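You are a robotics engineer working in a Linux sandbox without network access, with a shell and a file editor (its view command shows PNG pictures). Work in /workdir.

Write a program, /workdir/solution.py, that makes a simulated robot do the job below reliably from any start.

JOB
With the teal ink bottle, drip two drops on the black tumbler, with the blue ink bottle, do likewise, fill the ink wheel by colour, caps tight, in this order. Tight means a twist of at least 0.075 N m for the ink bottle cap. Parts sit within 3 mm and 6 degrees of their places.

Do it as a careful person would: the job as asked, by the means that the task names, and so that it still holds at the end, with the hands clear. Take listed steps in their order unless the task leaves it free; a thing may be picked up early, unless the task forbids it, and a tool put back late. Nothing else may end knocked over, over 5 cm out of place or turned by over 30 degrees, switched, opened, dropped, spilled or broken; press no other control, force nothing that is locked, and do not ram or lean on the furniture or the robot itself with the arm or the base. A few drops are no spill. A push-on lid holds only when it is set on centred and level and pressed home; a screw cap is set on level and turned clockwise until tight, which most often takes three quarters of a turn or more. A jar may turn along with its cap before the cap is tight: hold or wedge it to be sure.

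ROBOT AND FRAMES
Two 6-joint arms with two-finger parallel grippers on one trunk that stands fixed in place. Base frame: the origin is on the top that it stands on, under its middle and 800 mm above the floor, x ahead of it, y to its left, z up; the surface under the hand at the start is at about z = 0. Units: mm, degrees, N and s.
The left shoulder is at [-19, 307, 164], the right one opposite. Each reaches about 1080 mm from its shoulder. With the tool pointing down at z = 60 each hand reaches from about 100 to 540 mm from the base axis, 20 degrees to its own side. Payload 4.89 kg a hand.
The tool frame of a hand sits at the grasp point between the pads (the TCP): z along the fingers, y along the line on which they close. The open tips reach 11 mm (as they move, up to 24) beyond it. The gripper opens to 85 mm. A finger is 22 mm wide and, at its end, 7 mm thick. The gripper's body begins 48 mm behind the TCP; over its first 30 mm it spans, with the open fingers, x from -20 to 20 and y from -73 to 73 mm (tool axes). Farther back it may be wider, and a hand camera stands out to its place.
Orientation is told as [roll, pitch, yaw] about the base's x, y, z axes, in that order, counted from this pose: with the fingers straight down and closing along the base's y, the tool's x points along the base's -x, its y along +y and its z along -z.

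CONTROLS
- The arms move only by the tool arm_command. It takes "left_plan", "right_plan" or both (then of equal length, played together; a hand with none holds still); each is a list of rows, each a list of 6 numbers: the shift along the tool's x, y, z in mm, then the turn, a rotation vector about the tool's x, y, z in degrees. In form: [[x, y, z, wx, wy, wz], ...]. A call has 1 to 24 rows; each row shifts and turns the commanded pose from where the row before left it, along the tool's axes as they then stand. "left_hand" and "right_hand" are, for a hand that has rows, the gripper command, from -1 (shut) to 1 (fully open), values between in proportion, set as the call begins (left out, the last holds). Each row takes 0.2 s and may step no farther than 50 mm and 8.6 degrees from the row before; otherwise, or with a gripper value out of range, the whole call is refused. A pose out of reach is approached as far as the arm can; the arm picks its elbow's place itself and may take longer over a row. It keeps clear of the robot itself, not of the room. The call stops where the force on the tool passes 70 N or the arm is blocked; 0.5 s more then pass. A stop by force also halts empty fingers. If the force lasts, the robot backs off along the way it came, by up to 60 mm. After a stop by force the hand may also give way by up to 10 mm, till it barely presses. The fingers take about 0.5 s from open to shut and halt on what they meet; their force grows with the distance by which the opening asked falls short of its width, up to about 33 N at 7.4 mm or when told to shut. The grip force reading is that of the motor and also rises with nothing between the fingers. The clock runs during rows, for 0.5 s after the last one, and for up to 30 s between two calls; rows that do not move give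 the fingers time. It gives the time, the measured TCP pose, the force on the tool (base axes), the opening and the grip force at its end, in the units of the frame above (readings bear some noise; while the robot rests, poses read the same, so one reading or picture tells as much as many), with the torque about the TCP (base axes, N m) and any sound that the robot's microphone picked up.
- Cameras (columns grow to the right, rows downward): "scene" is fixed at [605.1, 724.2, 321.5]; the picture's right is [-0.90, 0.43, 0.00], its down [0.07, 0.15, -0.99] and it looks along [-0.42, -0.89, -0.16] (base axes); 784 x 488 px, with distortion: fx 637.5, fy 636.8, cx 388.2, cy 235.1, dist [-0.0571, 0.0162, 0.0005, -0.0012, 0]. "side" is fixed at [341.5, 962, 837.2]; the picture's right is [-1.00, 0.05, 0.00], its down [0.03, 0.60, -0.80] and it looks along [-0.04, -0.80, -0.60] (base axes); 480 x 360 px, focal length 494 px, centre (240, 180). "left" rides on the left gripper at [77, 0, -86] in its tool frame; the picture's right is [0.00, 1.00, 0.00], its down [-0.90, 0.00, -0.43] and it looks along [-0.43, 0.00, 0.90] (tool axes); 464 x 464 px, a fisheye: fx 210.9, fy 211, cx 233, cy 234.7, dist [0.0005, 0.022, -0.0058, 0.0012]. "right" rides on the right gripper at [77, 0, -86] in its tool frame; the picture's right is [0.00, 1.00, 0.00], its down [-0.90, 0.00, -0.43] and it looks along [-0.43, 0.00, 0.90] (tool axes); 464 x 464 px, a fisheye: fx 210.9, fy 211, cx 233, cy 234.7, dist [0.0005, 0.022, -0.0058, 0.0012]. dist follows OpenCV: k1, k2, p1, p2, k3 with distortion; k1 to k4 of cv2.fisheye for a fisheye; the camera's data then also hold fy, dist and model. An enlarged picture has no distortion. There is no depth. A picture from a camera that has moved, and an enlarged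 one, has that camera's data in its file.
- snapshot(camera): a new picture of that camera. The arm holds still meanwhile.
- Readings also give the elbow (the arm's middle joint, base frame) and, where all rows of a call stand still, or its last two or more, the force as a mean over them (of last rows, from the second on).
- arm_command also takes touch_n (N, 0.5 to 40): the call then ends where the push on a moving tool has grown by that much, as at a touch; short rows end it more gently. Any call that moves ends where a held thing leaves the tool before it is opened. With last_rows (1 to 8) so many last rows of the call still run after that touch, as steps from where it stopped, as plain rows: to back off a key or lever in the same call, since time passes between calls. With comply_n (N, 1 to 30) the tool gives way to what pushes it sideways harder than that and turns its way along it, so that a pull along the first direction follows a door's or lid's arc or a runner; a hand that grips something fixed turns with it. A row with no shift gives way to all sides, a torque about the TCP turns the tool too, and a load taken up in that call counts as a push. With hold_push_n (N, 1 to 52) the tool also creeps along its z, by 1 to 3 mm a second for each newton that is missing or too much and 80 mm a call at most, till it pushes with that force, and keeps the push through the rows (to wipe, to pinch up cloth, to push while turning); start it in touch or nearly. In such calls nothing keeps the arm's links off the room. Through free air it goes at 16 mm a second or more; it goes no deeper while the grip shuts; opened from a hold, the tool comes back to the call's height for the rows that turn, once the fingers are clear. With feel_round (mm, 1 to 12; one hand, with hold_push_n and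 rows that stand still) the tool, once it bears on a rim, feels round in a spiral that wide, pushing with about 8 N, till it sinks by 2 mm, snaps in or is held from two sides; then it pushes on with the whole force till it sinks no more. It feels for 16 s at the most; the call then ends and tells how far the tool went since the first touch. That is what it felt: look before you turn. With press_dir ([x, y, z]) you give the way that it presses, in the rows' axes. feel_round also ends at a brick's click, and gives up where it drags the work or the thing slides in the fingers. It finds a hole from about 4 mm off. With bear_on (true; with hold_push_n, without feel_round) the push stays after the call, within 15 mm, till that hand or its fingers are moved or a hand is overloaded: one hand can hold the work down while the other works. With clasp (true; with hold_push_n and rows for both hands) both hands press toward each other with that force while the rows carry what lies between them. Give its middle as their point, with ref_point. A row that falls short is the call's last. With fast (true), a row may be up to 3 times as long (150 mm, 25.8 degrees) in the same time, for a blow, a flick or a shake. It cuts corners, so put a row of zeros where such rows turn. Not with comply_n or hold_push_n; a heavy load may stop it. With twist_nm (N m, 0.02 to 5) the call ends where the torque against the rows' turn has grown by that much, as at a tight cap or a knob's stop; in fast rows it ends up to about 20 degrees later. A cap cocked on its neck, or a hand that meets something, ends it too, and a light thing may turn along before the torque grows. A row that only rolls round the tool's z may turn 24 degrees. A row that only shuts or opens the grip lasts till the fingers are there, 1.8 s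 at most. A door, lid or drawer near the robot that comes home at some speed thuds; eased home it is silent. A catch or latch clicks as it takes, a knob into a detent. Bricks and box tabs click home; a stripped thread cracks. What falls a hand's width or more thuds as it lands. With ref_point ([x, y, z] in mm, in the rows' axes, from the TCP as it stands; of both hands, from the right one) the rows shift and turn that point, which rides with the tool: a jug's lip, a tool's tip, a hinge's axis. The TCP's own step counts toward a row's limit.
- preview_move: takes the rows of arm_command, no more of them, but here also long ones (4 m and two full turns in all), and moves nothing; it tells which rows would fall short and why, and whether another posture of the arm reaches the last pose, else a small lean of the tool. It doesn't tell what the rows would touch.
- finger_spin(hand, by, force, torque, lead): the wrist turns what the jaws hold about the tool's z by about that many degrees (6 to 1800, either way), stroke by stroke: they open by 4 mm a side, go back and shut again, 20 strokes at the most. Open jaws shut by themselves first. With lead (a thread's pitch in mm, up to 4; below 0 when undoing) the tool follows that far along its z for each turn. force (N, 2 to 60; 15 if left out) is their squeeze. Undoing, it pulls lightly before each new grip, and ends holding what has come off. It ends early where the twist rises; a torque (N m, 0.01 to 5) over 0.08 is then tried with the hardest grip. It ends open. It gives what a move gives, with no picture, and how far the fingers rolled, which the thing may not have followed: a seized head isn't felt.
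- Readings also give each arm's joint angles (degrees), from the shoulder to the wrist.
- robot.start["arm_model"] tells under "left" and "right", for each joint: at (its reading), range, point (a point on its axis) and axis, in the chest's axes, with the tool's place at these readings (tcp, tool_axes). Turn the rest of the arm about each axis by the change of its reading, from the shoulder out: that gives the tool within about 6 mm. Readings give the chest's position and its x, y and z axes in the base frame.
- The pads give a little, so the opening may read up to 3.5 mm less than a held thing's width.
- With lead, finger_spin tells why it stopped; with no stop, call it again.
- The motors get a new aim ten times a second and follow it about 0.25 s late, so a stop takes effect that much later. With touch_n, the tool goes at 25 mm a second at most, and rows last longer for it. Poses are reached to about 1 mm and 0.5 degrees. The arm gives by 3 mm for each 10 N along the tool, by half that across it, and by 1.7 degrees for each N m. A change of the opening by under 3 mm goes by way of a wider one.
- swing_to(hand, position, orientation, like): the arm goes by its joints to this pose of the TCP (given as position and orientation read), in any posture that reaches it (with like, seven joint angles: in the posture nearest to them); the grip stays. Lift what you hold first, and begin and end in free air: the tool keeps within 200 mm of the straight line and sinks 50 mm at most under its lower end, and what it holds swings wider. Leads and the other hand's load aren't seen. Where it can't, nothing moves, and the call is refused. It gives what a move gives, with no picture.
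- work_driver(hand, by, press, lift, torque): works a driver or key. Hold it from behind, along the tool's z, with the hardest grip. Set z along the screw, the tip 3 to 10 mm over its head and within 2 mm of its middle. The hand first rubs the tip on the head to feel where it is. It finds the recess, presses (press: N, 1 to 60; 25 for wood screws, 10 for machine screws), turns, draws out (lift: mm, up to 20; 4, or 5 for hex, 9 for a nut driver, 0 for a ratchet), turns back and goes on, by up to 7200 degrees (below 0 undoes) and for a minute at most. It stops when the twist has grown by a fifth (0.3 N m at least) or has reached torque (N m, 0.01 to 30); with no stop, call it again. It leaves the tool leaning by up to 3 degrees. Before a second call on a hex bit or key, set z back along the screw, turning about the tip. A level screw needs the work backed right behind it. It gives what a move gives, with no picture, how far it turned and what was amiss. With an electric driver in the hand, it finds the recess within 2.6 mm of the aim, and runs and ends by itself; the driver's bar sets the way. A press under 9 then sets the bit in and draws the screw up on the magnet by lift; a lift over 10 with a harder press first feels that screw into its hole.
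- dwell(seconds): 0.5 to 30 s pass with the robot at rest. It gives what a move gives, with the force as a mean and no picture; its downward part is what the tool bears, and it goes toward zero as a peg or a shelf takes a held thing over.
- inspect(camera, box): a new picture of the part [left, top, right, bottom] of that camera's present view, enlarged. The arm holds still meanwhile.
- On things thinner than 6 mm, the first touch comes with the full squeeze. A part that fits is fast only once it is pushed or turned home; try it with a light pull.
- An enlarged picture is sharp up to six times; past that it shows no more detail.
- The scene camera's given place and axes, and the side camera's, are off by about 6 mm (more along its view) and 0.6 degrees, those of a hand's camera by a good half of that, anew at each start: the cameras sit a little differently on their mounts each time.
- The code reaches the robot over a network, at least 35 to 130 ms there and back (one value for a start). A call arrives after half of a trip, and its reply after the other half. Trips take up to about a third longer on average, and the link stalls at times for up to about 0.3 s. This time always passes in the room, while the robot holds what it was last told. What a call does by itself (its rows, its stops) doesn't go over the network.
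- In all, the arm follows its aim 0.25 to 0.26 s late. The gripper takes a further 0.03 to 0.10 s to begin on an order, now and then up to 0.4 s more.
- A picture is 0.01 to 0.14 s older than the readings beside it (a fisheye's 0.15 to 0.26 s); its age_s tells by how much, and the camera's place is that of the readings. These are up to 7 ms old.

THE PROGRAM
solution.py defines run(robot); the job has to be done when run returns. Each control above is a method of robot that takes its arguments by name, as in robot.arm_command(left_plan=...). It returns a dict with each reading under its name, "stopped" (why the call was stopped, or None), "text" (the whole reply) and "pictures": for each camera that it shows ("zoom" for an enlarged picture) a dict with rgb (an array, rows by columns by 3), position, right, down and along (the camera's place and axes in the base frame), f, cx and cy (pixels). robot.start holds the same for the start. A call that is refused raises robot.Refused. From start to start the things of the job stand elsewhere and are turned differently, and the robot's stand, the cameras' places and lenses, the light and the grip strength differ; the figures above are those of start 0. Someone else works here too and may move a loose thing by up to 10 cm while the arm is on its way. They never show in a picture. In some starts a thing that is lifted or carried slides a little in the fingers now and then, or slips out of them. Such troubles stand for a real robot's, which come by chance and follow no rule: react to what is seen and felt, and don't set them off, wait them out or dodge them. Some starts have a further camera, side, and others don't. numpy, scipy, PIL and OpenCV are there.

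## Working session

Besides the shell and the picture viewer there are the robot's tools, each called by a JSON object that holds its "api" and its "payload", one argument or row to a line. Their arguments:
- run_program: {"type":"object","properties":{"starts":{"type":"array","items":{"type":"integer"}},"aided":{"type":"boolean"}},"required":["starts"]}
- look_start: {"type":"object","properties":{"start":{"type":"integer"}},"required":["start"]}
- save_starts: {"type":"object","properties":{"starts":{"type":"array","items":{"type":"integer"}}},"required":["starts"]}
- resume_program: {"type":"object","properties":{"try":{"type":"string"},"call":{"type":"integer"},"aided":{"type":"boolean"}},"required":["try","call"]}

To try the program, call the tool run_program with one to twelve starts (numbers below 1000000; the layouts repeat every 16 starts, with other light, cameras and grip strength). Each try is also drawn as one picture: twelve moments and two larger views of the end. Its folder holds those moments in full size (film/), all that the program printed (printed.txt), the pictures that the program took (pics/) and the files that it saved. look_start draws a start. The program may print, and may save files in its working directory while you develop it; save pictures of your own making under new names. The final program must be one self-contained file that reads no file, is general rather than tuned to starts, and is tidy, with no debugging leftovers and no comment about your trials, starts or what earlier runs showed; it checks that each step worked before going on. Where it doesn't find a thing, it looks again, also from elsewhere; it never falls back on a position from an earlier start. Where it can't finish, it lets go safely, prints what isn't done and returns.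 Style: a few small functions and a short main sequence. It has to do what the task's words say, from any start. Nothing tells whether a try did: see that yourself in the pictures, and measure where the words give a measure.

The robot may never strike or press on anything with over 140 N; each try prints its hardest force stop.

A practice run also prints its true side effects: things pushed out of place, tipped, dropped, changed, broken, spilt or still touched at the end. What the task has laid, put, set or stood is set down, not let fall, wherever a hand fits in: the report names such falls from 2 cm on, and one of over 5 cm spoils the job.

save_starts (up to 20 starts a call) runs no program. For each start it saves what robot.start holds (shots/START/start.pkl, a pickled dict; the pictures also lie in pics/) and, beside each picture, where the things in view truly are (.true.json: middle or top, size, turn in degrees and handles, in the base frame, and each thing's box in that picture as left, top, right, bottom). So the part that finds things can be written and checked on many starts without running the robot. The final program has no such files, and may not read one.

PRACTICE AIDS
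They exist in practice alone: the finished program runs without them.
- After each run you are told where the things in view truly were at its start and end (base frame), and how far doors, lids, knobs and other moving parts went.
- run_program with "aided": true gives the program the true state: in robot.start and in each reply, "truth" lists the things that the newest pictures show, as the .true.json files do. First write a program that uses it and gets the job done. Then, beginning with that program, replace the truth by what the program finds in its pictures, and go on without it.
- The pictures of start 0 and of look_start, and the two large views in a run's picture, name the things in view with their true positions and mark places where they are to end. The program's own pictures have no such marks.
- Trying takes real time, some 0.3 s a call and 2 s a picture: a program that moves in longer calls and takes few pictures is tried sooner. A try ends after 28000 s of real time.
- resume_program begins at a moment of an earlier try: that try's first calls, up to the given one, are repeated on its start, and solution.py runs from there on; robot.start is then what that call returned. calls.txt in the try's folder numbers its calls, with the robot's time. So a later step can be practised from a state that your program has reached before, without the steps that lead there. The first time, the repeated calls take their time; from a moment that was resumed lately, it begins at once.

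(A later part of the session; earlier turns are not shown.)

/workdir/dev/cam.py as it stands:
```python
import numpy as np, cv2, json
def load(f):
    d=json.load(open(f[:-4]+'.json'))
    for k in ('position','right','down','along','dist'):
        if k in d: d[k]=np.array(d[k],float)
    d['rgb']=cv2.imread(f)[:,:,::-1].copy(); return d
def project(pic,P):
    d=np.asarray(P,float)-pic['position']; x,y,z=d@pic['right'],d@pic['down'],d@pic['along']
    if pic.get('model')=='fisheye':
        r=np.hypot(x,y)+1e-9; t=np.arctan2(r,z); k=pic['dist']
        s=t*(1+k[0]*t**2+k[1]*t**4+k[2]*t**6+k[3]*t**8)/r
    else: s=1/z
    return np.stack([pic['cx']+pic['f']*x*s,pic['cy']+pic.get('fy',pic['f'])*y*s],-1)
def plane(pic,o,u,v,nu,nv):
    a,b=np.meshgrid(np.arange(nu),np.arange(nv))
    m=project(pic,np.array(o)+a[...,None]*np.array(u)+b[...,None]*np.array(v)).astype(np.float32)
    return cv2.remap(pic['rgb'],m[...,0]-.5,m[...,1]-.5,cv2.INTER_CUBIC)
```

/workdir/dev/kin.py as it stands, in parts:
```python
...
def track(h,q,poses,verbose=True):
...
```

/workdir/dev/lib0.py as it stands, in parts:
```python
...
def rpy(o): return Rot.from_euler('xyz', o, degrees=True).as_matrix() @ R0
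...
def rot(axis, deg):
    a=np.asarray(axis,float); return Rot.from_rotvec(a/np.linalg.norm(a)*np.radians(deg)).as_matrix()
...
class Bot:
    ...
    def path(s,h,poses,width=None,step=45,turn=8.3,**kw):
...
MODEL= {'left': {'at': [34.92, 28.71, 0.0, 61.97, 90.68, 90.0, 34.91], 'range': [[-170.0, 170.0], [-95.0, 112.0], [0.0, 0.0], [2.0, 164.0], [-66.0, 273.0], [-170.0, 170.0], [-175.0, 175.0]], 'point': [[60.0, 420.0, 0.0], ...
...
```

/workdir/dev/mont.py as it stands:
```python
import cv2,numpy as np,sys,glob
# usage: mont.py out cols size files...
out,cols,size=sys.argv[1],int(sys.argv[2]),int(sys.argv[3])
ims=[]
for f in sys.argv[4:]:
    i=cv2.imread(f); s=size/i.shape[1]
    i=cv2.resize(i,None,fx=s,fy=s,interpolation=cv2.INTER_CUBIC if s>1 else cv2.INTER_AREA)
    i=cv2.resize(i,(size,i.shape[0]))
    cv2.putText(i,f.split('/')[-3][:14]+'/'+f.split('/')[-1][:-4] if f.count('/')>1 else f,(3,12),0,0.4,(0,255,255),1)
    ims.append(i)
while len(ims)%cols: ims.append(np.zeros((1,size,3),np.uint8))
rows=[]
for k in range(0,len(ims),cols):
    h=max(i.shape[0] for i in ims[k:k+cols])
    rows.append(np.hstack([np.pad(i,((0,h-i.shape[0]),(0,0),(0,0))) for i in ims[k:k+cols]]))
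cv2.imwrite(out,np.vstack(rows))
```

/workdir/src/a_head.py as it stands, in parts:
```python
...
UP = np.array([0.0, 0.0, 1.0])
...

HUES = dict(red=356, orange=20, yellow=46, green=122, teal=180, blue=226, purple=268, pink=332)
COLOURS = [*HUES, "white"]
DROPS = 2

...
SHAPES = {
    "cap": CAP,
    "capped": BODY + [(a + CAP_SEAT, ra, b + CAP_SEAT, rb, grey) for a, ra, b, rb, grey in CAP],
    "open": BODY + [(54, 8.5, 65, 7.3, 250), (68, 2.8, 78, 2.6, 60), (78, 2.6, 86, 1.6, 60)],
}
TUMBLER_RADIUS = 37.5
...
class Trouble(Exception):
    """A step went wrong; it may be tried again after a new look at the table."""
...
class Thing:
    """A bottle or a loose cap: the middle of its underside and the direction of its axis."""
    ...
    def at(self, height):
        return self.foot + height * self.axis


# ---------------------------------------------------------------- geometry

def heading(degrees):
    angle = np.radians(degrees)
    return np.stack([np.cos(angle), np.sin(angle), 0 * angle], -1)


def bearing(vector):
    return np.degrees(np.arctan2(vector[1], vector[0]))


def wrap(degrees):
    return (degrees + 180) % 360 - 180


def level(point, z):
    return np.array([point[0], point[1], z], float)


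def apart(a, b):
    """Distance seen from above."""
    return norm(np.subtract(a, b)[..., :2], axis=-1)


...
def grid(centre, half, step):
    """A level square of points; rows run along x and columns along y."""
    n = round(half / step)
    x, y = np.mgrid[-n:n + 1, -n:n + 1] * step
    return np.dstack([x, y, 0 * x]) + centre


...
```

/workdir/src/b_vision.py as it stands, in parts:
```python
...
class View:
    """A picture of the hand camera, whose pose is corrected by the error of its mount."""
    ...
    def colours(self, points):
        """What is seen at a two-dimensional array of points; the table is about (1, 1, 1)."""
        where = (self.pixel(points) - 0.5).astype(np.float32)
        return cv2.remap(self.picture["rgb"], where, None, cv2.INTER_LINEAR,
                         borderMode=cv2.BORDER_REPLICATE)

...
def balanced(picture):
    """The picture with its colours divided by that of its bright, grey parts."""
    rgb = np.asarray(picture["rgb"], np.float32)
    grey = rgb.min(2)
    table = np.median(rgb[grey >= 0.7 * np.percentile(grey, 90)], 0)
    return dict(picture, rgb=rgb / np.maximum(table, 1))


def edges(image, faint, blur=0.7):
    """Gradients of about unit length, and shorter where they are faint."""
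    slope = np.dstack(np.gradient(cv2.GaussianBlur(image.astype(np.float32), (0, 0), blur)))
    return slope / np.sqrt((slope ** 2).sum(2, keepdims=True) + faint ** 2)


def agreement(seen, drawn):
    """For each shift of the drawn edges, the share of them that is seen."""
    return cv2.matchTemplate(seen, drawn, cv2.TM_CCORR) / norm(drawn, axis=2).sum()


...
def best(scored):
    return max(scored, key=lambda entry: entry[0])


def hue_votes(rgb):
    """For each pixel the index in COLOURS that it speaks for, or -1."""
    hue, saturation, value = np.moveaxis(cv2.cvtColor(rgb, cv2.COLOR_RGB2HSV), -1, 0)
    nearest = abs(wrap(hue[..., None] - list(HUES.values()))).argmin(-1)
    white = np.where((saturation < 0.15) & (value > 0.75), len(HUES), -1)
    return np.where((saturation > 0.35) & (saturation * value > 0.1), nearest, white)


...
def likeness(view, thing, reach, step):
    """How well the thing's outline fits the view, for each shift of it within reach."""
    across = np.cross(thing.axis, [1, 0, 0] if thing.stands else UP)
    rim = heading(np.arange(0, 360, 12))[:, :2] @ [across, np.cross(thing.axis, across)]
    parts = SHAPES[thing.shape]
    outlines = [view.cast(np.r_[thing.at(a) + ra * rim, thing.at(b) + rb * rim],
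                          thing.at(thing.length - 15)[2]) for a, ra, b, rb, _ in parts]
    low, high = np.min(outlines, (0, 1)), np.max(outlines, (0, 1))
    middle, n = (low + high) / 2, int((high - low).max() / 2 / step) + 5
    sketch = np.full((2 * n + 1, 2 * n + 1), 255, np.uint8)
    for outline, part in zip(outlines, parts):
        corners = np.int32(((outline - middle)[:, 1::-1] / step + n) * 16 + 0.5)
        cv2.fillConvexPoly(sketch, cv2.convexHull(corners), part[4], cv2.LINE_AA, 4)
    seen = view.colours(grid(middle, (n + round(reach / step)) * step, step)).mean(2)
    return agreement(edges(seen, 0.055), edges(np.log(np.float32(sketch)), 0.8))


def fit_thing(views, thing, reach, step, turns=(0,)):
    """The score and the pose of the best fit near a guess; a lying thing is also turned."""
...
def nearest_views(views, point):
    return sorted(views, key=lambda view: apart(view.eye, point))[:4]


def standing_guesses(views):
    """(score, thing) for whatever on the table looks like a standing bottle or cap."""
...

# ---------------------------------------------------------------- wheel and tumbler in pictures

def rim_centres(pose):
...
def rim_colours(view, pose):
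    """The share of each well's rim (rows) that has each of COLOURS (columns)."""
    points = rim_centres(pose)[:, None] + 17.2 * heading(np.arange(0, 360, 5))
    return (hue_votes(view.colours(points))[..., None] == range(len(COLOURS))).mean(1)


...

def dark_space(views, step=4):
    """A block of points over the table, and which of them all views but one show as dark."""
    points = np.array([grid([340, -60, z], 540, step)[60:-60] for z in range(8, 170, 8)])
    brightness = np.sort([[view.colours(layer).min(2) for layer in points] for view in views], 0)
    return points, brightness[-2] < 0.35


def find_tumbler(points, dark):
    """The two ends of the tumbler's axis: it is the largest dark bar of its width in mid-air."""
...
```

```bash
cd /workdir; grep -v '^  #' runs/020_start17/log.txt; head -12 runs/020_start17/calls.txt | cut -c1-200; ls -l --time-style=full-iso runs/020_start28/pics/*.png runs/020_start17/pics/*.png | awk '{print $7,$9}' | cut -c1-10,19- | paste - - - | head -20; python3 dev/mont.py view/a.png 6 300 $(ls runs/020_start28/pics/*zoom.png | tail -n +5) $(ls runs/020_start17/pics/*zoom.png | tail -n +5)
```

```text
0.48 [ 415.17 -201.25   20.  ]
mount [  -3.98   -0.86   -2.46   -0.1     0.16   -0.07  416.2  -199.71   20.01] 0.08 [7.89 8.47 8.38 7.89]
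[1. 1. 1. 1. 1. 1. 1. 1. 1.] [3 2 1 0 8 7 6 5 4]
[[ 73.48 165.65 168.  ]
 [ 71.86 461.61 168.  ]]
0.63 capped [ 235.   -316.25    0.  ]
0.61 capped [ 347.5 -312.5    0. ]
0.71 cap [ 166.25 -211.25    0.  ]
0.58 capped [ 288.75 -211.25    0.  ]
0.57 capped [ 300.  -397.5    0. ]
0.56 capped [ 422.5  -336.25    0.  ]
0.55 capped [ 307.5  -138.75    0.  ]
0.62 cap [ 173.75 -163.75    0.  ]
0.49 open [ 226.25 -185.      0.  ]
0.49 capped [ 192.5 -117.5    0. ]
0.48 capped [ 162.5 -322.5    0. ]
0.42 open [ 211.25 -240.      0.  ]
0.3 open [ 346.25 -445.      0.  ]
0.28 open [ 473.75 -398.75    0.  ]
0.25 open [ 375. -160.    0.]
0.23 capped [ 518.75 -231.25    0.  ]
look [ 300.  -397.5    0. ]
look [ 422.5  -336.25    0.  ]
look [ 162.5 -322.5    0. ]
look [ 235.   -316.25    0.  ]
look [ 347.5 -312.5    0. ]
look [ 211.25 -240.      0.  ]
look [ 288.75 -211.25    0.  ]
look [ 226.25 -185.      0.  ]
look [ 307.5  -138.75    0.  ]
look [ 192.5 -117.5    0. ]
goal [ 300. -200.  190.]
goal [ 320. -170.  190.]
goal [ 340. -140.  190.]
1 1.8 s arm_command
2 2.9 s dwell
3 8.4 s arm_command
4 13.0 s arm_command
5 14.6 s arm_command
6 14.7 s snapshot
7 16.8 s arm_command
8 16.9 s snapshot
9 18.8 s arm_command
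10 18.9 s snapshot
11 24.4 s arm_command
12 26.3 s arm_command
00:00:00.0 runs/020_start17/pics/000_left.png	00:00:00.0 runs/020_start17/pics/000_right.png	00:00:00.0 runs/020_start17/pics/000_scene.png
00:00:00.0 runs/020_start17/pics/000_side.png	00:00:00.0 runs/020_start17/pics/008_left.png	00:00:00.0 runs/020_start17/pics/010_left.png
00:00:00.0 runs/020_start17/pics/012_left.png	00:00:00.0 runs/020_start17/pics/016_left.png	00:00:00.0 runs/020_start17/pics/018_left.png
00:00:00.0 runs/020_start17/pics/021_left.png	00:00:00.0 runs/020_start17/pics/024_zoom.png	00:00:00.0 runs/020_start17/pics/026_zoom.png
00:00:00.0 runs/020_start17/pics/029_zoom.png	00:00:00.0 runs/020_start17/pics/031_zoom.png	00:00:00.0 runs/020_start17/pics/034_zoom.png
00:00:00.0 runs/020_start17/pics/036_zoom.png	00:00:00.0 runs/020_start17/pics/039_zoom.png	00:00:00.0 runs/020_start17/pics/041_zoom.png
00:00:00.0 runs/020_start17/pics/043_zoom.png	00:00:00.0 runs/020_start17/pics/046_zoom.png	00:00:00.0 runs/020_start17/pics/048_zoom.png
00:00:00.0 runs/020_start17/pics/050_zoom.png	00:00:00.0 runs/020_start17/pics/053_zoom.png	00:00:00.0 runs/020_start17/pics/055_zoom.png
00:00:00.0 runs/020_start28/pics/000_left.png	00:00:00.0 runs/020_start28/pics/000_right.png	00:00:00.0 runs/020_start28/pics/000_scene.png
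00:00:00.0 runs/020_start28/pics/000_side.png	00:00:00.0 runs/020_start28/pics/009_left.png	00:00:00.0 runs/020_start28/pics/011_left.png
00:00:00.0 runs/020_start28/pics/014_left.png	00:00:00.0 runs/020_start28/pics/018_left.png	00:00:00.0 runs/020_start28/pics/020_left.png
00:00:00.0 runs/020_start28/pics/023_left.png	00:00:00.0 runs/020_start28/pics/026_zoom.png	00:00:00.0 runs/020_start28/pics/028_zoom.png
00:00:00.0 runs/020_start28/pics/031_zoom.png	00:00:00.0 runs/020_start28/pics/033_zoom.png	00:00:00.0 runs/020_start28/pics/036_zoom.png
00:00:00.0 runs/020_start28/pics/038_zoom.png	00:00:00.0 runs/020_start28/pics/040_zoom.png	00:00:00.0 runs/020_start28/pics/043_zoom.png
00:00:00.0 runs/020_start28/pics/045_zoom.png	00:00:00.0 runs/020_start28/pics/047_zoom.png	00:00:00.0 runs/020_start28/pics/050_zoom.png
00:00:00.0 runs/020_start28/pics/052_zoom.png		
```

View /workdir/view/a.png

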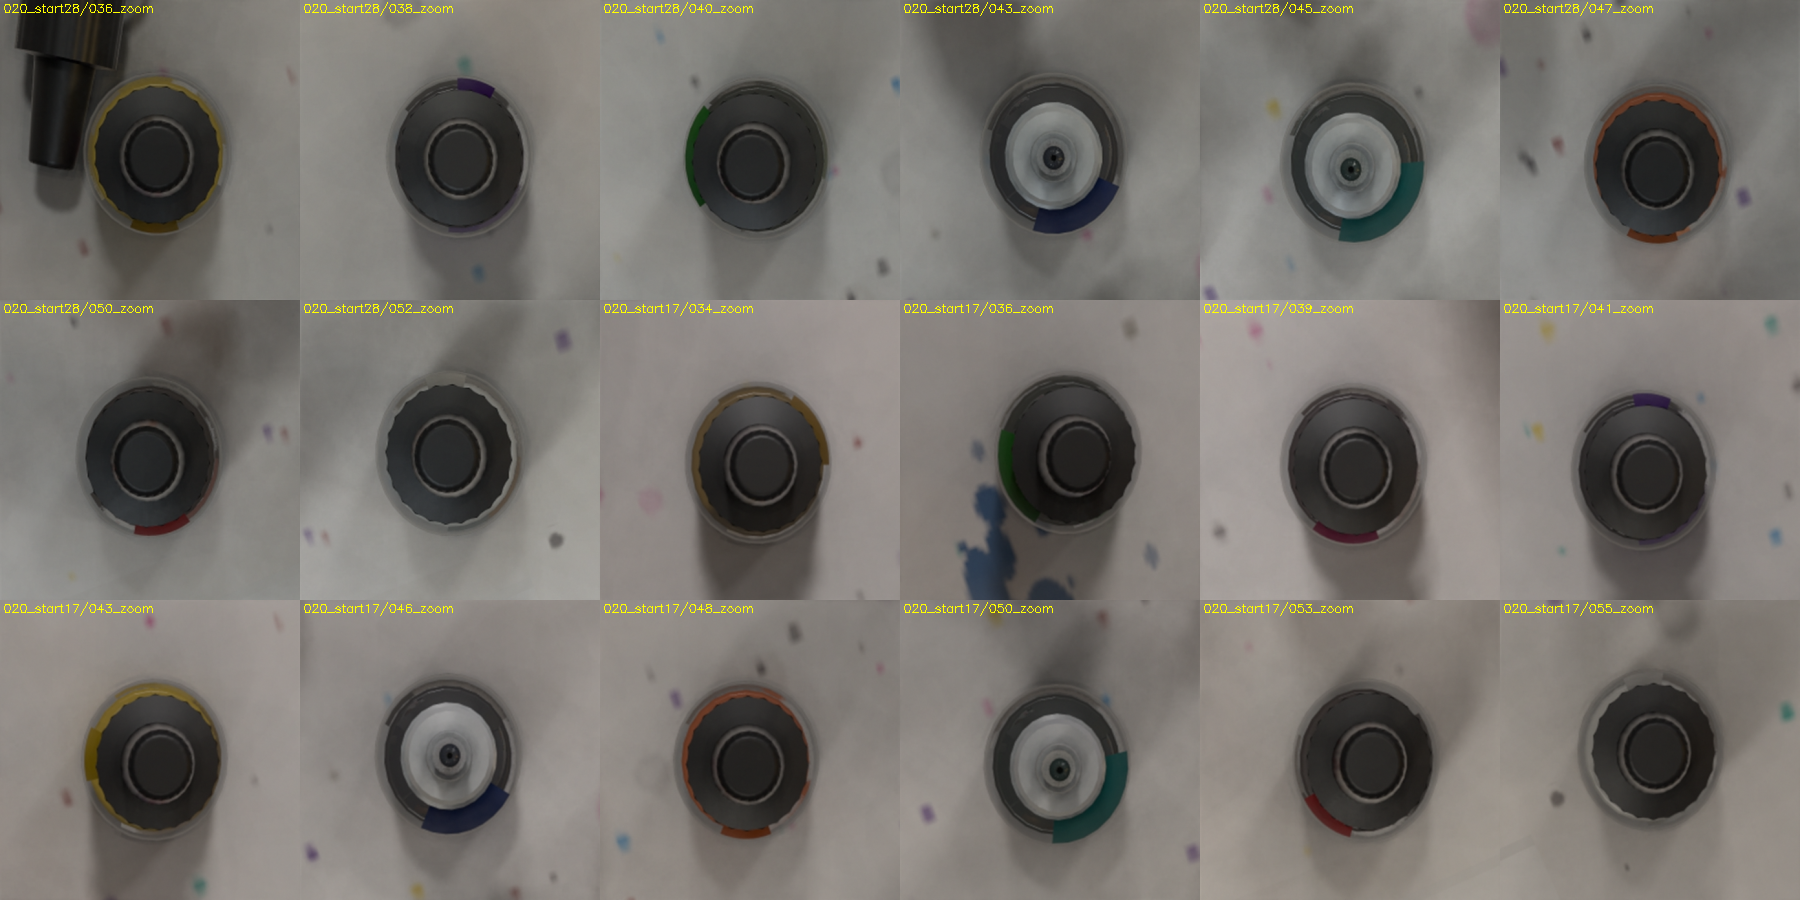

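```bash
cd /workdir; cat > dev/off.py <<'EOF'
import sys,glob,re,json,time
sys.path.insert(0,'/workdir/dev')
from cam import load
exec(''.join(open(f).read() for f in sorted(glob.glob('/workdir/src/*.py'))))
np.set_printoptions(suppress=True,linewidth=200,precision=2)
def log(*a): print(*[round(float(x), 2) if isinstance(x, (float, np.floating)) else x for x in a])
def mount_of(d):
    try: return np.load(d+'/mount.npy')[:6]
    except Exception: return np.array(re.findall(r'mount \[(.*?)\]',open(d+'/log.txt').read())[-1].split(),float)[:6]
def views_of(d,kind): return [View(dict(balanced(load(f)),name=f),mount_of(d)) for f in sorted(glob.glob(d+'/pics/*%s.png'%kind)) if '/000_' not in f]
EOF
cat > dev/t9.py <<'EOF'
exec(open('dev/off.py').read())
out=[]
for d in sorted(glob.glob('runs/020_*')):
    for v,c in zip(views_of(d,'zoom')[4:],re.findall(r'look \[(.*?)\]',open(d+'/log.txt').read())):
        c=np.array(c.split(),float)
        F=[fit_thing([v],Thing(s,c,UP),6,.4) for s in SHAPES]; t=best(F[1:])[1]
        rgb=v.colours(t.at(50)+np.array([11.8,12.2,12.6])[:,None,None]*heading(np.arange(0,360,3)))
        vt=hue_votes(rgb); sh=(vt[...,None]==range(9)).mean((0,1)); k=sh[:8].argmax()
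        print(np.array([f[0] for f in F]),t.foot-c,sh,COLOURS[k],np.median(cv2.cvtColor(rgb,cv2.COLOR_RGB2HSV)[vt==k],0))
    P,D=dark_space(views_of(d,'left'))
    out.append(np.hstack([(D*P[...,2]).max(0)*1.5]+[D[i]*255 for i in (5,11,16)]))
cv2.imwrite('view/a.png',cv2.resize(np.vstack(out).astype(np.uint8),None,fx=1.6,fy=1.6))
EOF
python3 dev/t9.py 2>&1 | grep -v -i warn
```

```text
  return _methods._mean(a, axis=axis, dtype=dtype,
  ret = um.true_divide(
[0.25 0.43 0.35] [-1.07  0.09  0.  ] [0.   0.   0.33 0.   0.   0.   0.   0.   0.07] yellow [38.62  0.43  0.55]
[0.2 0.4 0.3] [-3.57 -0.6   0.  ] [0.   0.   0.   0.19 0.   0.   0.   0.   0.03] green [112.43   0.64   0.33]
[0.2  0.4  0.31] [0.53 0.27 0.  ] [0.   0.   0.   0.   0.   0.   0.   0.04 0.04] pink [339.05   0.58   0.33]
[0.21 0.38 0.31] [1.73 0.8  0.  ] [0.   0.   0.   0.   0.   0.   0.07 0.   0.07] purple [264.05   0.49   0.49]
[0.26 0.4  0.31] [-0.51  0.01  0.  ] [0.   0.   0.55 0.   0.   0.   0.   0.   0.  ] yellow [47.4   0.58  0.66]
[0.24 0.3  0.62] [ 0.9  -0.38  0.  ] [0.   0.   0.   0.   0.   0.24 0.   0.   0.06] blue [228.18   0.42   0.37]
[0.22 0.42 0.28] [0.84 1.71 0.  ] [0.   0.23 0.   0.   0.   0.   0.   0.   0.1 ] orange [18.18  0.53  0.61]
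[0.24 0.29 0.58] [0.39 0.59 0.  ] [0.   0.   0.   0.   0.28 0.   0.   0.   0.03] teal [178.1    0.54   0.41]
[0.21 0.43 0.31] [-1.46  1.08  0.  ] [0.13 0.   0.   0.   0.   0.   0.   0.   0.04] red [2.   0.63 0.51]
[0.24 0.39 0.24] [-1.59 -0.78  0.  ] [0.   0.   0.   0.   0.   0.   0.   0.   0.14] red [nan nan nan]
[0.23 0.36 0.25] [-0.96  1.09  0.  ] [0.   0.   0.36 0.   0.   0.   0.   0.   0.07] yellow [47.28  0.56  0.6 ]
[0.2  0.37 0.29] [-0.85  0.21  0.  ] [0.   0.   0.   0.   0.   0.   0.09 0.   0.06] purple [266.59   0.58   0.43]
[0.22 0.35 0.25] [0.91 0.02 0.  ] [0.   0.   0.   0.12 0.   0.   0.   0.   0.08] green [119.78   0.59   0.38]
[0.26 0.26 0.61] [-0.26  0.14  0.  ] [0.   0.   0.   0.   0.   0.23 0.   0.   0.  ] blue [228.34   0.47   0.42]
[0.23 0.28 0.65] [0.32 1.58 0.  ] [0.   0.   0.   0.   0.29 0.   0.   0.   0.05] teal [179.7    0.49   0.48]
[0.25 0.41 0.29] [1.1  2.26 0.  ] [0.   0.36 0.   0.   0.   0.   0.   0.   0.28] orange [19.13  0.59  0.68]
[0.21 0.38 0.28] [0.82 0.64 0.  ] [0.08 0.   0.   0.   0.   0.   0.   0.   0.02] red [358.9    0.64   0.51]
[0.2  0.37 0.26] [ 2.05 -0.96  0.  ] [0.   0.   0.   0.   0.   0.   0.   0.   0.41] red [nan nan nan]
```

View /workdir/view/a.png

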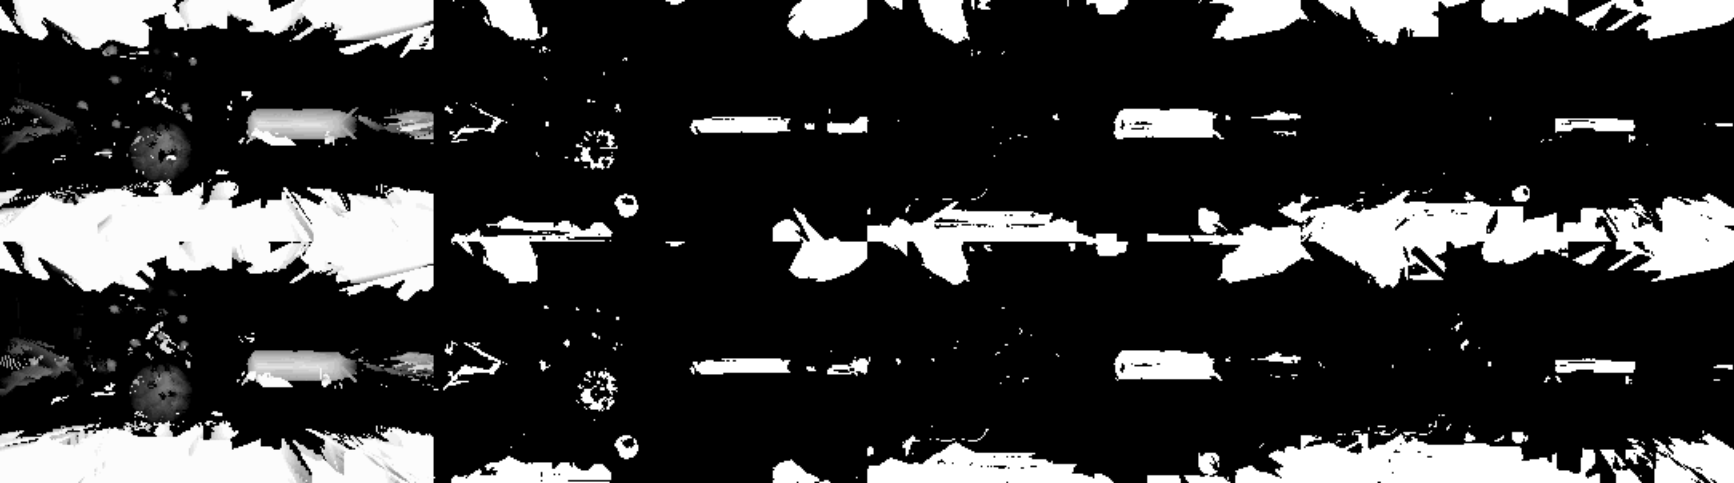

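```bash
cd /workdir; cat > dev/t10.py <<'EOF'
import sys; sys.path.insert(0,'dev')
from kin import *
def A(y,t,r=0): return rpy([0,t,y])@rot(Z,r)
q0=np.array(MODEL['left']['at'])
q0=track('left',q0,[([330,-55,150],A(0,0)),([330,-55,150],A(0,70)),([330,-55,32],A(0,70)),([330,-55,200],A(0,70))])
u=A(0,70).T@Z
for yaw,t,r in ((0,70,180),(-40,70,180),(-40,70,-180),(-60,70,-180),(-90,70,-180),(-90,80,-180),(30,70,180),(45,70,180)):
    R=A(yaw,t,r); p=np.array([350,90,165])-R@u*54
    print(yaw,t,r,'axis',(R@u).round(2),'cam',(p+R@[77,0,-86]).round())
    q=track('left',q0,[(p+[0,0,60],A(yaw,t))]); q=track('left',q,[(p+[0,0,60],A(yaw,t,r/2))],False); track('left',q,[(p,R)])
EOF
python3 dev/t10.py; python3 dev/mont.py view/a.png 2 784 shots/2/pics/000_scene.png shots/7/pics/000_scene.png
```

```text
[330. -55. 150.] q [ 46.  12.   0. 107. 119.  90.  46.] elbow [114. 353. 580.] w1 [352. 105. 392.] w2 [261.  17. 392.] w3 [330. -55. 392.] zmin 392 err 0.0  
[330. -55. 150.] q [32. 41.  0. 73. 48. 60. 12.] elbow [291. 265. 486.] w1 [592.  73. 325.] w2 [524. -34. 325.] w3 [557. -55. 233.] zmin 325 err 0.0  
[330. -55.  32.] q [32. 49.  0. 78. 60. 60. 12.] elbow [328. 242. 442.] w1 [592.  73. 207.] w2 [524. -34. 207.] w3 [557. -55. 115.] zmin 207 err 0.0  
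[330. -55. 200.] q [32. 38.  0. 70. 42. 60. 12.] elbow [278. 273. 498.] w1 [592.  73. 375.] w2 [524. -34. 375.] w3 [557. -55. 283.] zmin 215 err 0.0  
0 70 180 axis [ 0.64  0.   -0.77] cam [422.  90. 163.]
[315.  90. 266.] q [21. 22.  0. 85. 39. 70.  8.] elbow [205. 356. 558.] w1 [555. 222. 442.] w2 [509. 103. 442.] w3 [543.  90. 349.] zmin 378 err 0.0  
[315.  90. 206.] q [  21.   25.    0.   90.   47.   70. -172.] elbow [224. 349. 550.] w1 [555. 222. 382.] w2 [509. 103. 382.] w3 [543.  90. 289.] zmin 382 err 0.0  
-40 70 180 axis [ 0.49 -0.41 -0.77] cam [405.  43. 163.]
[323. 112. 266.] q [34. 28.  0. 76. 34. 96. -2.] elbow [224. 302. 538.] w1 [540.  91. 443.] w2 [469. -15. 443.] w3 [498. -34. 349.] zmin 378 err 0.0  
[323. 112. 206.] q [  34.   31.    0.   81.   42.   96. -182.] elbow [237. 293. 529.] w1 [540.  91. 383.] w2 [469. -15. 383.] w3 [498. -34. 289.] zmin 383 err 0.0 BAD [6]
-40 70 -180 axis [ 0.49 -0.41 -0.77] cam [405.  43. 163.]
[323. 112. 266.] q [34. 28.  0. 76. 34. 96. -2.] elbow [224. 302. 538.] w1 [540.  91. 443.] w2 [469. -15. 443.] w3 [498. -34. 349.] zmin 378 err 0.0  
[323. 112. 206.] q [ 34.  31.   0.  81.  42.  96. 178.] elbow [237. 293. 529.] w1 [540.  91. 383.] w2 [469. -15. 383.] w3 [498. -34. 289.] zmin 383 err 0.0 BAD [6]
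-60 70 -180 axis [ 0.32 -0.56 -0.77] cam [386.  27. 163.]
[333. 120. 266.] q [ 40.  28.   0.  76.  36. 109.  -7.] elbow [208. 287. 540.] w1 [500.  44. 442.] w2 [419. -54. 442.] w3 [446. -77. 349.] zmin 378 err 0.0  
[333. 120. 206.] q [ 40.  31.   0.  82.  43. 109. 173.] elbow [221. 276. 530.] w1 [500.  44. 382.] w2 [419. -54. 382.] w3 [446. -77. 289.] zmin 382 err 0.0  
-90 70 -180 axis [ 0.   -0.64 -0.77] cam [350.  18. 163.]
[350. 125. 266.] q [ 48.  23.   0.  85.  43. 129. -17.] elbow [165. 293. 556.] w1 [415.  15. 439.] w2 [321. -70. 439.] w3 [ 350. -103.  349.] zmin 379 err 0.0  
[350. 125. 206.] q [ 48.  26.   0.  90.  51. 129. 163.] elbow [178. 278. 547.] w1 [415.  15. 379.] w2 [321. -70. 379.] w3 [ 350. -103.  289.] zmin 379 err 0.0  
-90 80 -180 axis [-0.   -0.5  -0.87] cam [350.  19. 151.]
[350. 117. 272.] q [ 49.  29.   0.  80.  32. 130.  -9.] elbow [189. 260. 536.] w1 [431. -21. 411.] w2 [ 335. -104.  411.] w3 [ 350. -121.  314.] zmin 377 err 0.0  
[350. 117. 212.] q [ 49.  32.   0.  84.  39. 130. 171.] elbow [202. 245. 525.] w1 [431. -21. 351.] w2 [ 335. -104.  351.] w3 [ 350. -121.  254.] zmin 351 err 0.0  
30 70 180 axis [ 0.56  0.32 -0.77] cam [413. 126. 163.]
[320.  73. 266.] q [12. 12.  0. 99. 47. 51. 17.] elbow [142. 395. 580.] w1 [500. 320. 439.] w2 [474. 196. 439.] w3 [517. 186. 349.] zmin 378 err 0.0  
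[320.  73. 206.] q [  12.   15.    0.  105.   56.   51. -163.] elbow [168. 390. 574.] w1 [500. 320. 379.] w2 [474. 196. 379.] w3 [517. 186. 289.] zmin 379 err 0.0  
45 70 180 axis [ 0.45  0.45 -0.77] cam [401. 141. 163.]
[325.  65. 266.] q [  8.   5.   0. 108.  54.  42.  24.] elbow [ 95. 408. 588.] w1 [452. 359. 435.] w2 [435. 233. 435.] w3 [486. 226. 349.] zmin 378 err 0.0  
[325.  65. 206.] q [   8.    9.    0.  113.   63.   42. -156.] elbow [124. 404. 584.] w1 [452. 359. 375.] w2 [435. 233. 375.] w3 [486. 226. 289.] zmin 375 err 0.0  
```

View /workdir/view/a.png

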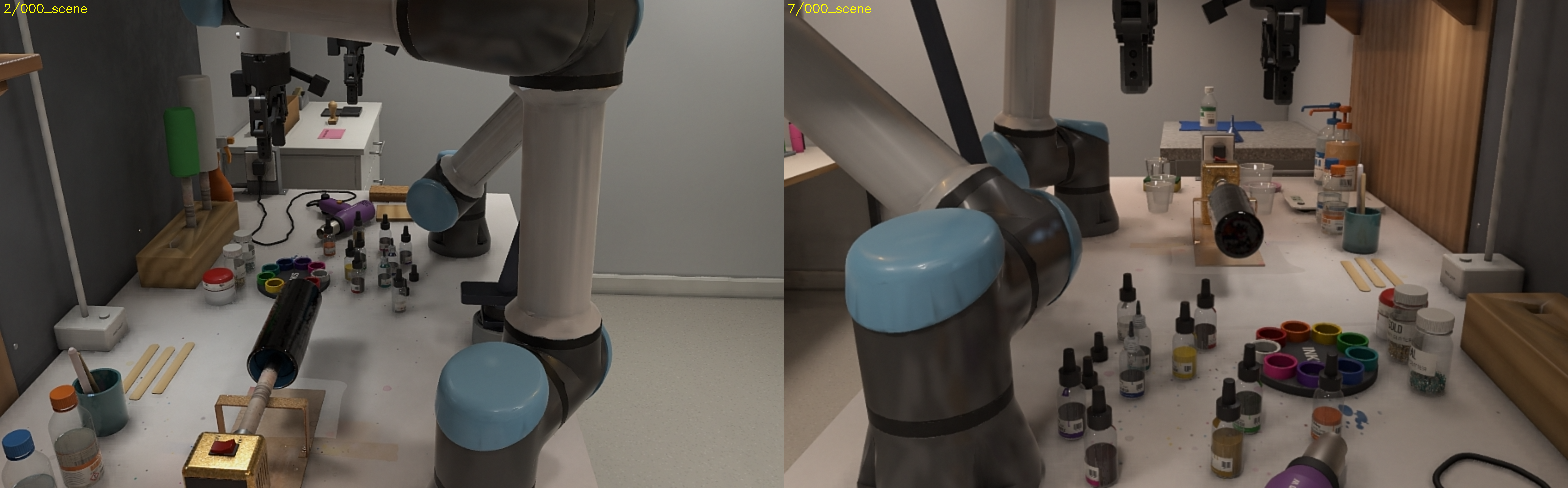

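```bash
cd /workdir; python3 - <<'EOF'
s=open('src/a_head.py').read()
s=s.replace('''HUES = dict(red=356, orange=20, yellow=46, green=122, teal=180, blue=226, purple=268, pink=332)
COLOURS = [*HUES, "white"]
''','''HUES = dict(red=358, orange=19, gold=37, yellow=47, green=120, teal=180, blue=226, purple=266,
            pink=333)
SHADES = [*HUES, "white"]
COLOURS = [shade for shade in SHADES if shade != "gold"]  # those that have a well
''')
open('src/a_head.py','w').write(s)
s=open('src/b_vision.py').read()
a=s.index('def hue_votes'); b=s.index('# ------',a)
s=s[:a]+'''def shades(rgb):
    """For each pixel its hue and the name of its shade ("" if it is dark or dull)."""
    hue, saturation, value = np.moveaxis(cv2.cvtColor(rgb, cv2.COLOR_RGB2HSV), -1, 0)
    nearest = np.take(SHADES, abs(wrap(hue[..., None] - list(HUES.values()))).argmin(-1))
    white = np.where((saturation < 0.15) & (value > 0.75), "white", "")
    return hue, np.where((saturation > 0.33) & (saturation * value > 0.1), nearest, white)


'''+s[b:]
s=s.replace('''    return (hue_votes(view.colours(points))[..., None] == range(len(COLOURS))).mean(1)''','''    return (shades(view.colours(points))[1][..., None] == COLOURS).mean(1)''')
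s=s.replace('''    return agreement(edges(seen, 0.055), edges''','''    return agreement(edges(seen, 0.055 if step < 1 else 0.03), edges''')
s=s.replace('''# ---------------------------------------------------------------- wheel and tumbler in pictures
''','''def ink_colour(view, bottle):
    """The colour of a bottle seen from straight above, and how far its hue is from that."""
    if bottle.stands:  # the ink and the stained shoulder show round the cap
        radii = np.arange(11.8, 13.1, 0.3)[:, None, None]
        points = bottle.at(50) + radii * heading(np.arange(0, 360, 3))
    else:
        along, across = np.mgrid[1:54:0.5, -13:13.1:0.5][..., None]
        points = bottle.at(along) + across * np.cross(bottle.axis, UP)
    hues, names = shades(view.colours(points))
    share, colour = max((np.mean(names == name), name) for name in HUES)
    if share < 0.015:
        return "white", 0
    return colour, abs(np.median(wrap(hues[names == colour] - HUES[colour])))


# ---------------------------------------------------------------- wheel and tumbler in pictures
''')
a=s.index('def dark_space')
s=s[:a]+'''def find_tumbler(views):
    """The two ends of the tumbler's axis: where the views agree on the widest dark bar."""
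    bars = []
    for z in range(56, 140, 4):
        layer = grid([350, 50, z], 400, 2)[100:-100]
        dark = np.sort([view.colours(layer).min(2) for view in views], 0)[-2] < 0.35
        dark = ndimage.binary_opening(ndimage.binary_closing(dark, iterations=3), iterations=8)
        labels, count = ndimage.label(dark)
        for patch in (layer[labels == i + 1] for i in range(count)):
            spread, axes = np.linalg.eigh(np.cov(patch.T))
            width, length = np.sqrt(12 * spread[1:])
            if abs(width / 2 - TUMBLER_RADIUS) < 8 and 170 < length < 260:
                bars.append((len(patch), patch.mean(0) + np.outer([-1, 1], length / 2 * axes[:, 2])))
    if not bars:
        raise Trouble("the tumbler is not in sight")
    return best(bars)[1]


'''
open('src/b_vision.py','w').write(s)
EOF
cat > dev/t11.py <<'EOF'
exec(open('dev/off.py').read())
for d in sys.argv[1:]:
    V=views_of(d,'left')[:6]; t0=time.time()
    print(d,find_tumbler(V).ravel(),time.time()-t0)
    G=sorted(standing_guesses(V),key=lambda g:-(g[0]-.12*(g[1].shape=='cap')))
    keep=[]
    for s,t in G:
        if all(apart(t.foot,k.foot)>22 for _,k in keep) and len(keep)<17:
            keep.append((s,t)); o=''
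            if len(keep)>10:
                for sh in SHAPES:
                    g=Thing(sh,t.foot,heading(0.)); g.foot=level(t.foot,g.radius)-g.axis*g.length/2
                    q,f=fit_thing(nearest_views(V,t.foot),g,g.length/2,1.25,range(0,360,15)); o+=' | %s %.2f %s %d'%(sh,q,f.at(f.length/2)[:2].round(),bearing(f.axis))
            if o: log(s,t.shape,t.foot[:2],o)
            else: print('%.2f %s'%(s,t.shape),end=', ' if len(keep)<10 else '\n')
    print(time.time()-t0)
EOF
python3 dev/t11.py runs/020_* runs/018_*
```

```text
runs/020_start17 [346.83  20.71  96.   347.64 260.11  96.  ] 0.7913908958435059
0.72 capped, 0.72 capped, 0.80 cap, 0.67 capped, 0.67 capped, 0.65 capped, 0.62 capped, 0.59 open, 0.69 cap, 0.55 capped
0.55 capped [ 162.5 -322.5]  | cap 0.41 [ 166. -322.] 45 | capped 0.30 [ 208. -315.] 180 | open 0.34 [ 205. -316.] 180
0.5 open [ 211.25 -240.  ]  | cap 0.45 [ 217. -240.] 59 | capped 0.42 [ 187. -224.] 150 | open 0.38 [ 189. -226.] 150
0.51 cap [ 348.75 -447.5 ]  | cap 0.51 [ 353. -437.] 59 | capped 0.44 [ 339. -458.] 59 | open 0.42 [ 342. -456.] 59
0.32 open [ 473.75 -398.75]  | cap 0.39 [ 485. -412.] -135 | capped 0.30 [ 486. -418.] -105 | open 0.29 [ 437. -358.] -45
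0.3 open [ 375. -160.]  | cap 0.36 [ 368. -149.] -149 | capped 0.31 [ 377. -152.] -149 | open 0.29 [ 380. -154.] -149
0.3 capped [ 518.75 -231.25]  | cap 0.39 [ 522. -249.] 59 | capped 0.29 [ 529. -214.] -105 | open 0.30 [ 508. -205.] -135
0.42 cap [ 558.75 -406.25]  | cap 0.37 [ 565. -417.] -75 | capped 0.25 [ 536. -382.] -45 | open 0.25 [ 545. -379.] -59
9.719185829162598
runs/020_start28 [344.95  21.19  96.   349.9  258.74  96.  ] 0.8009164333343506
0.71 capped, 0.67 capped, 0.64 capped, 0.75 cap, 0.58 capped, 0.58 capped, 0.55 open, 0.66 cap, 0.51 capped, 0.50 open
0.5 cap [ 347.5  -448.75]  | cap 0.49 [ 351. -439.] 59 | capped 0.40 [ 336. -462.] 59 | open 0.41 [ 348. -447.] 59
0.47 cap [ 257.5  -408.75]  | cap 0.67 [ 266. -412.] 0 | capped 0.65 [ 239. -410.] 0 | open 0.50 [ 238. -406.] 0
0.28 capped [ 517.5  -136.25]  | cap 0.34 [ 514. -123.] 75 | capped 0.27 [ 525. -165.] 105 | open 0.29 [ 522. -150.] 105
0.28 open [ 373.75 -160.  ]  | cap 0.36 [ 364. -152.] -149 | capped 0.29 [ 376. -152.] -149 | open 0.30 [ 404. -174.] -90
0.28 open [ 473.75 -403.75]  | cap 0.33 [ 480. -421.] 90 | capped 0.28 [ 485. -423.] -105 | open 0.23 [ 477. -443.] -105
0.27 capped [ 517.5  -231.25]  | cap 0.39 [ 522. -247.] -105 | capped 0.30 [ 527. -220.] -105 | open 0.30 [ 507. -234.] 135
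0.26 open [ 445. -150.]  | cap 0.34 [ 441. -133.] 0 | capped 0.27 [ 480. -193.] -90 | open 0.32 [ 405. -174.] -90
9.676171779632568
runs/018_start12 [349.06  21.81  96.   353.38 258.29  96.  ] 0.7968175411224365
0.73 capped, 0.72 capped, 0.71 capped, 0.68 capped, 0.80 cap, 0.78 cap, 0.64 open, 0.60 capped, 0.54 capped, 0.53 open
0.54 cap [ 260.   -401.25]  | cap 0.73 [ 268. -411.] 0 | capped 0.68 [ 240. -409.] 0 | open 0.50 [ 238. -405.] 0
0.5 cap [ 347.5 -450. ]  | cap 0.53 [ 350. -439.] 59 | capped 0.43 [ 335. -461.] 59 | open 0.41 [ 353. -440.] 59
0.4 cap [ 203.75 -397.5 ]  | cap 0.54 [ 218. -402.] -90 | capped 0.66 [ 240. -409.] 0 | open 0.53 [ 238. -405.] 0
0.28 open [ 347.5 -350. ]  | cap 0.52 [ 361. -343.] 59 | capped 0.49 [ 346. -368.] 59 | open 0.37 [ 351. -361.] -105
0.27 open [ 518.75 -142.5 ]  | cap 0.39 [ 515. -125.] 90 | capped 0.28 [ 527. -170.] 105 | open 0.31 [ 524. -149.] 105
0.27 open [ 376.25 -241.25]  | cap 0.32 [ 380. -258.] -45 | capped 0.29 [ 363. -276.] -120 | open 0.27 [ 418. -227.] 75
0.26 open [ 297.5  -116.25]  | cap 0.37 [ 298. -134.] 119 | capped 0.34 [ 265. -150.] 0 | open 0.34 [ 271. -137.] 165
9.652735710144043
runs/018_start16 [348.14  73.12  92.   355.75 313.75  92.  ] 0.8301999568939209
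0.78 capped, 0.75 capped, 0.75 open, 0.73 capped, 0.73 capped, 0.71 capped, 0.70 capped, 0.67 open, 0.78 cap, 0.66 capped
0.61 capped [177.5 -62.5]  | cap 0.40 [190. -61.] -105 | capped 0.39 [170. -93.] -105 | open 0.36 [170. -91.] -105
0.72 cap [ 161.25 -120.  ]  | cap 0.57 [ 167. -120.] 29 | capped 0.46 [ 187. -165.] -149 | open 0.41 [ 160. -148.] -90
0.52 cap [ 345.   -401.25]  | cap 0.52 [ 348. -390.] 59 | capped 0.42 [ 365. -369.] -120 | open 0.38 [ 351. -389.] 59
0.37 open [ 402.5 -525. ]  | cap 0.40 [ 416. -536.] -90 | capped 0.35 [ 386. -499.] 135 | open 0.39 [ 439. -565.] -45
0.45 cap [ 215.   -338.75]  | cap 0.51 [ 217. -330.] 75 | capped 0.42 [ 210. -351.] 75 | open 0.34 [ 215. -303.] 90
0.43 cap [ 181.25 -510.  ]  | cap 0.52 [ 192. -504.] 14 | capped 0.37 [ 184. -550.] -90 | open 0.33 [ 181. -548.] -90
0.29 open [ 388.75 -342.5 ]  | cap 0.45 [ 382. -350.] -149 | capped 0.41 [ 366. -367.] -120 | open 0.36 [ 360. -372.] -120
9.755089521408081
runs/018_start2 [346.5   31.53  96.   353.55 254.72  96.  ] 0.7854504585266113
0.76 capped, 0.70 capped, 0.69 capped, 0.79 cap, 0.66 open, 0.64 capped, 0.62 open, 0.61 capped, 0.73 cap, 0.60 capped
0.57 capped [ 185.  -312.5]  | cap 0.41 [ 192. -307.] -90 | capped 0.36 [ 200. -284.] -105 | open 0.35 [ 204. -283.] -105
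0.53 capped [ 296.25 -227.5 ]  | cap 0.43 [ 298. -217.] -165 | capped 0.36 [ 289. -199.] -59 | open 0.33 [ 284. -203.] 119
0.5 cap [ 346.25 -451.25]  | cap 0.49 [ 349. -440.] 59 | capped 0.40 [ 373. -415.] -135 | open 0.36 [ 356. -433.] 59
0.43 cap [ 243.75 -346.25]  | cap 0.47 [ 244. -347.] 75 | capped 0.38 [ 238. -370.] 75 | open 0.36 [ 265. -376.] 0
0.3 open [ 520.   -143.75]  | cap 0.40 [ 514. -128.] 90 | capped 0.30 [ 524. -165.] 105 | open 0.31 [ 528. -167.] 105
0.41 cap [ 387.5 -395. ]  | cap 0.44 [ 379. -400.] -135 | capped 0.40 [ 373. -415.] -135 | open 0.35 [ 357. -432.] 59
0.29 open [ 517.5  -263.75]  | cap 0.33 [ 520. -248.] 45 | capped 0.27 [ 525. -222.] 105 | open 0.31 [ 493. -240.] -45
9.64445424079895
```

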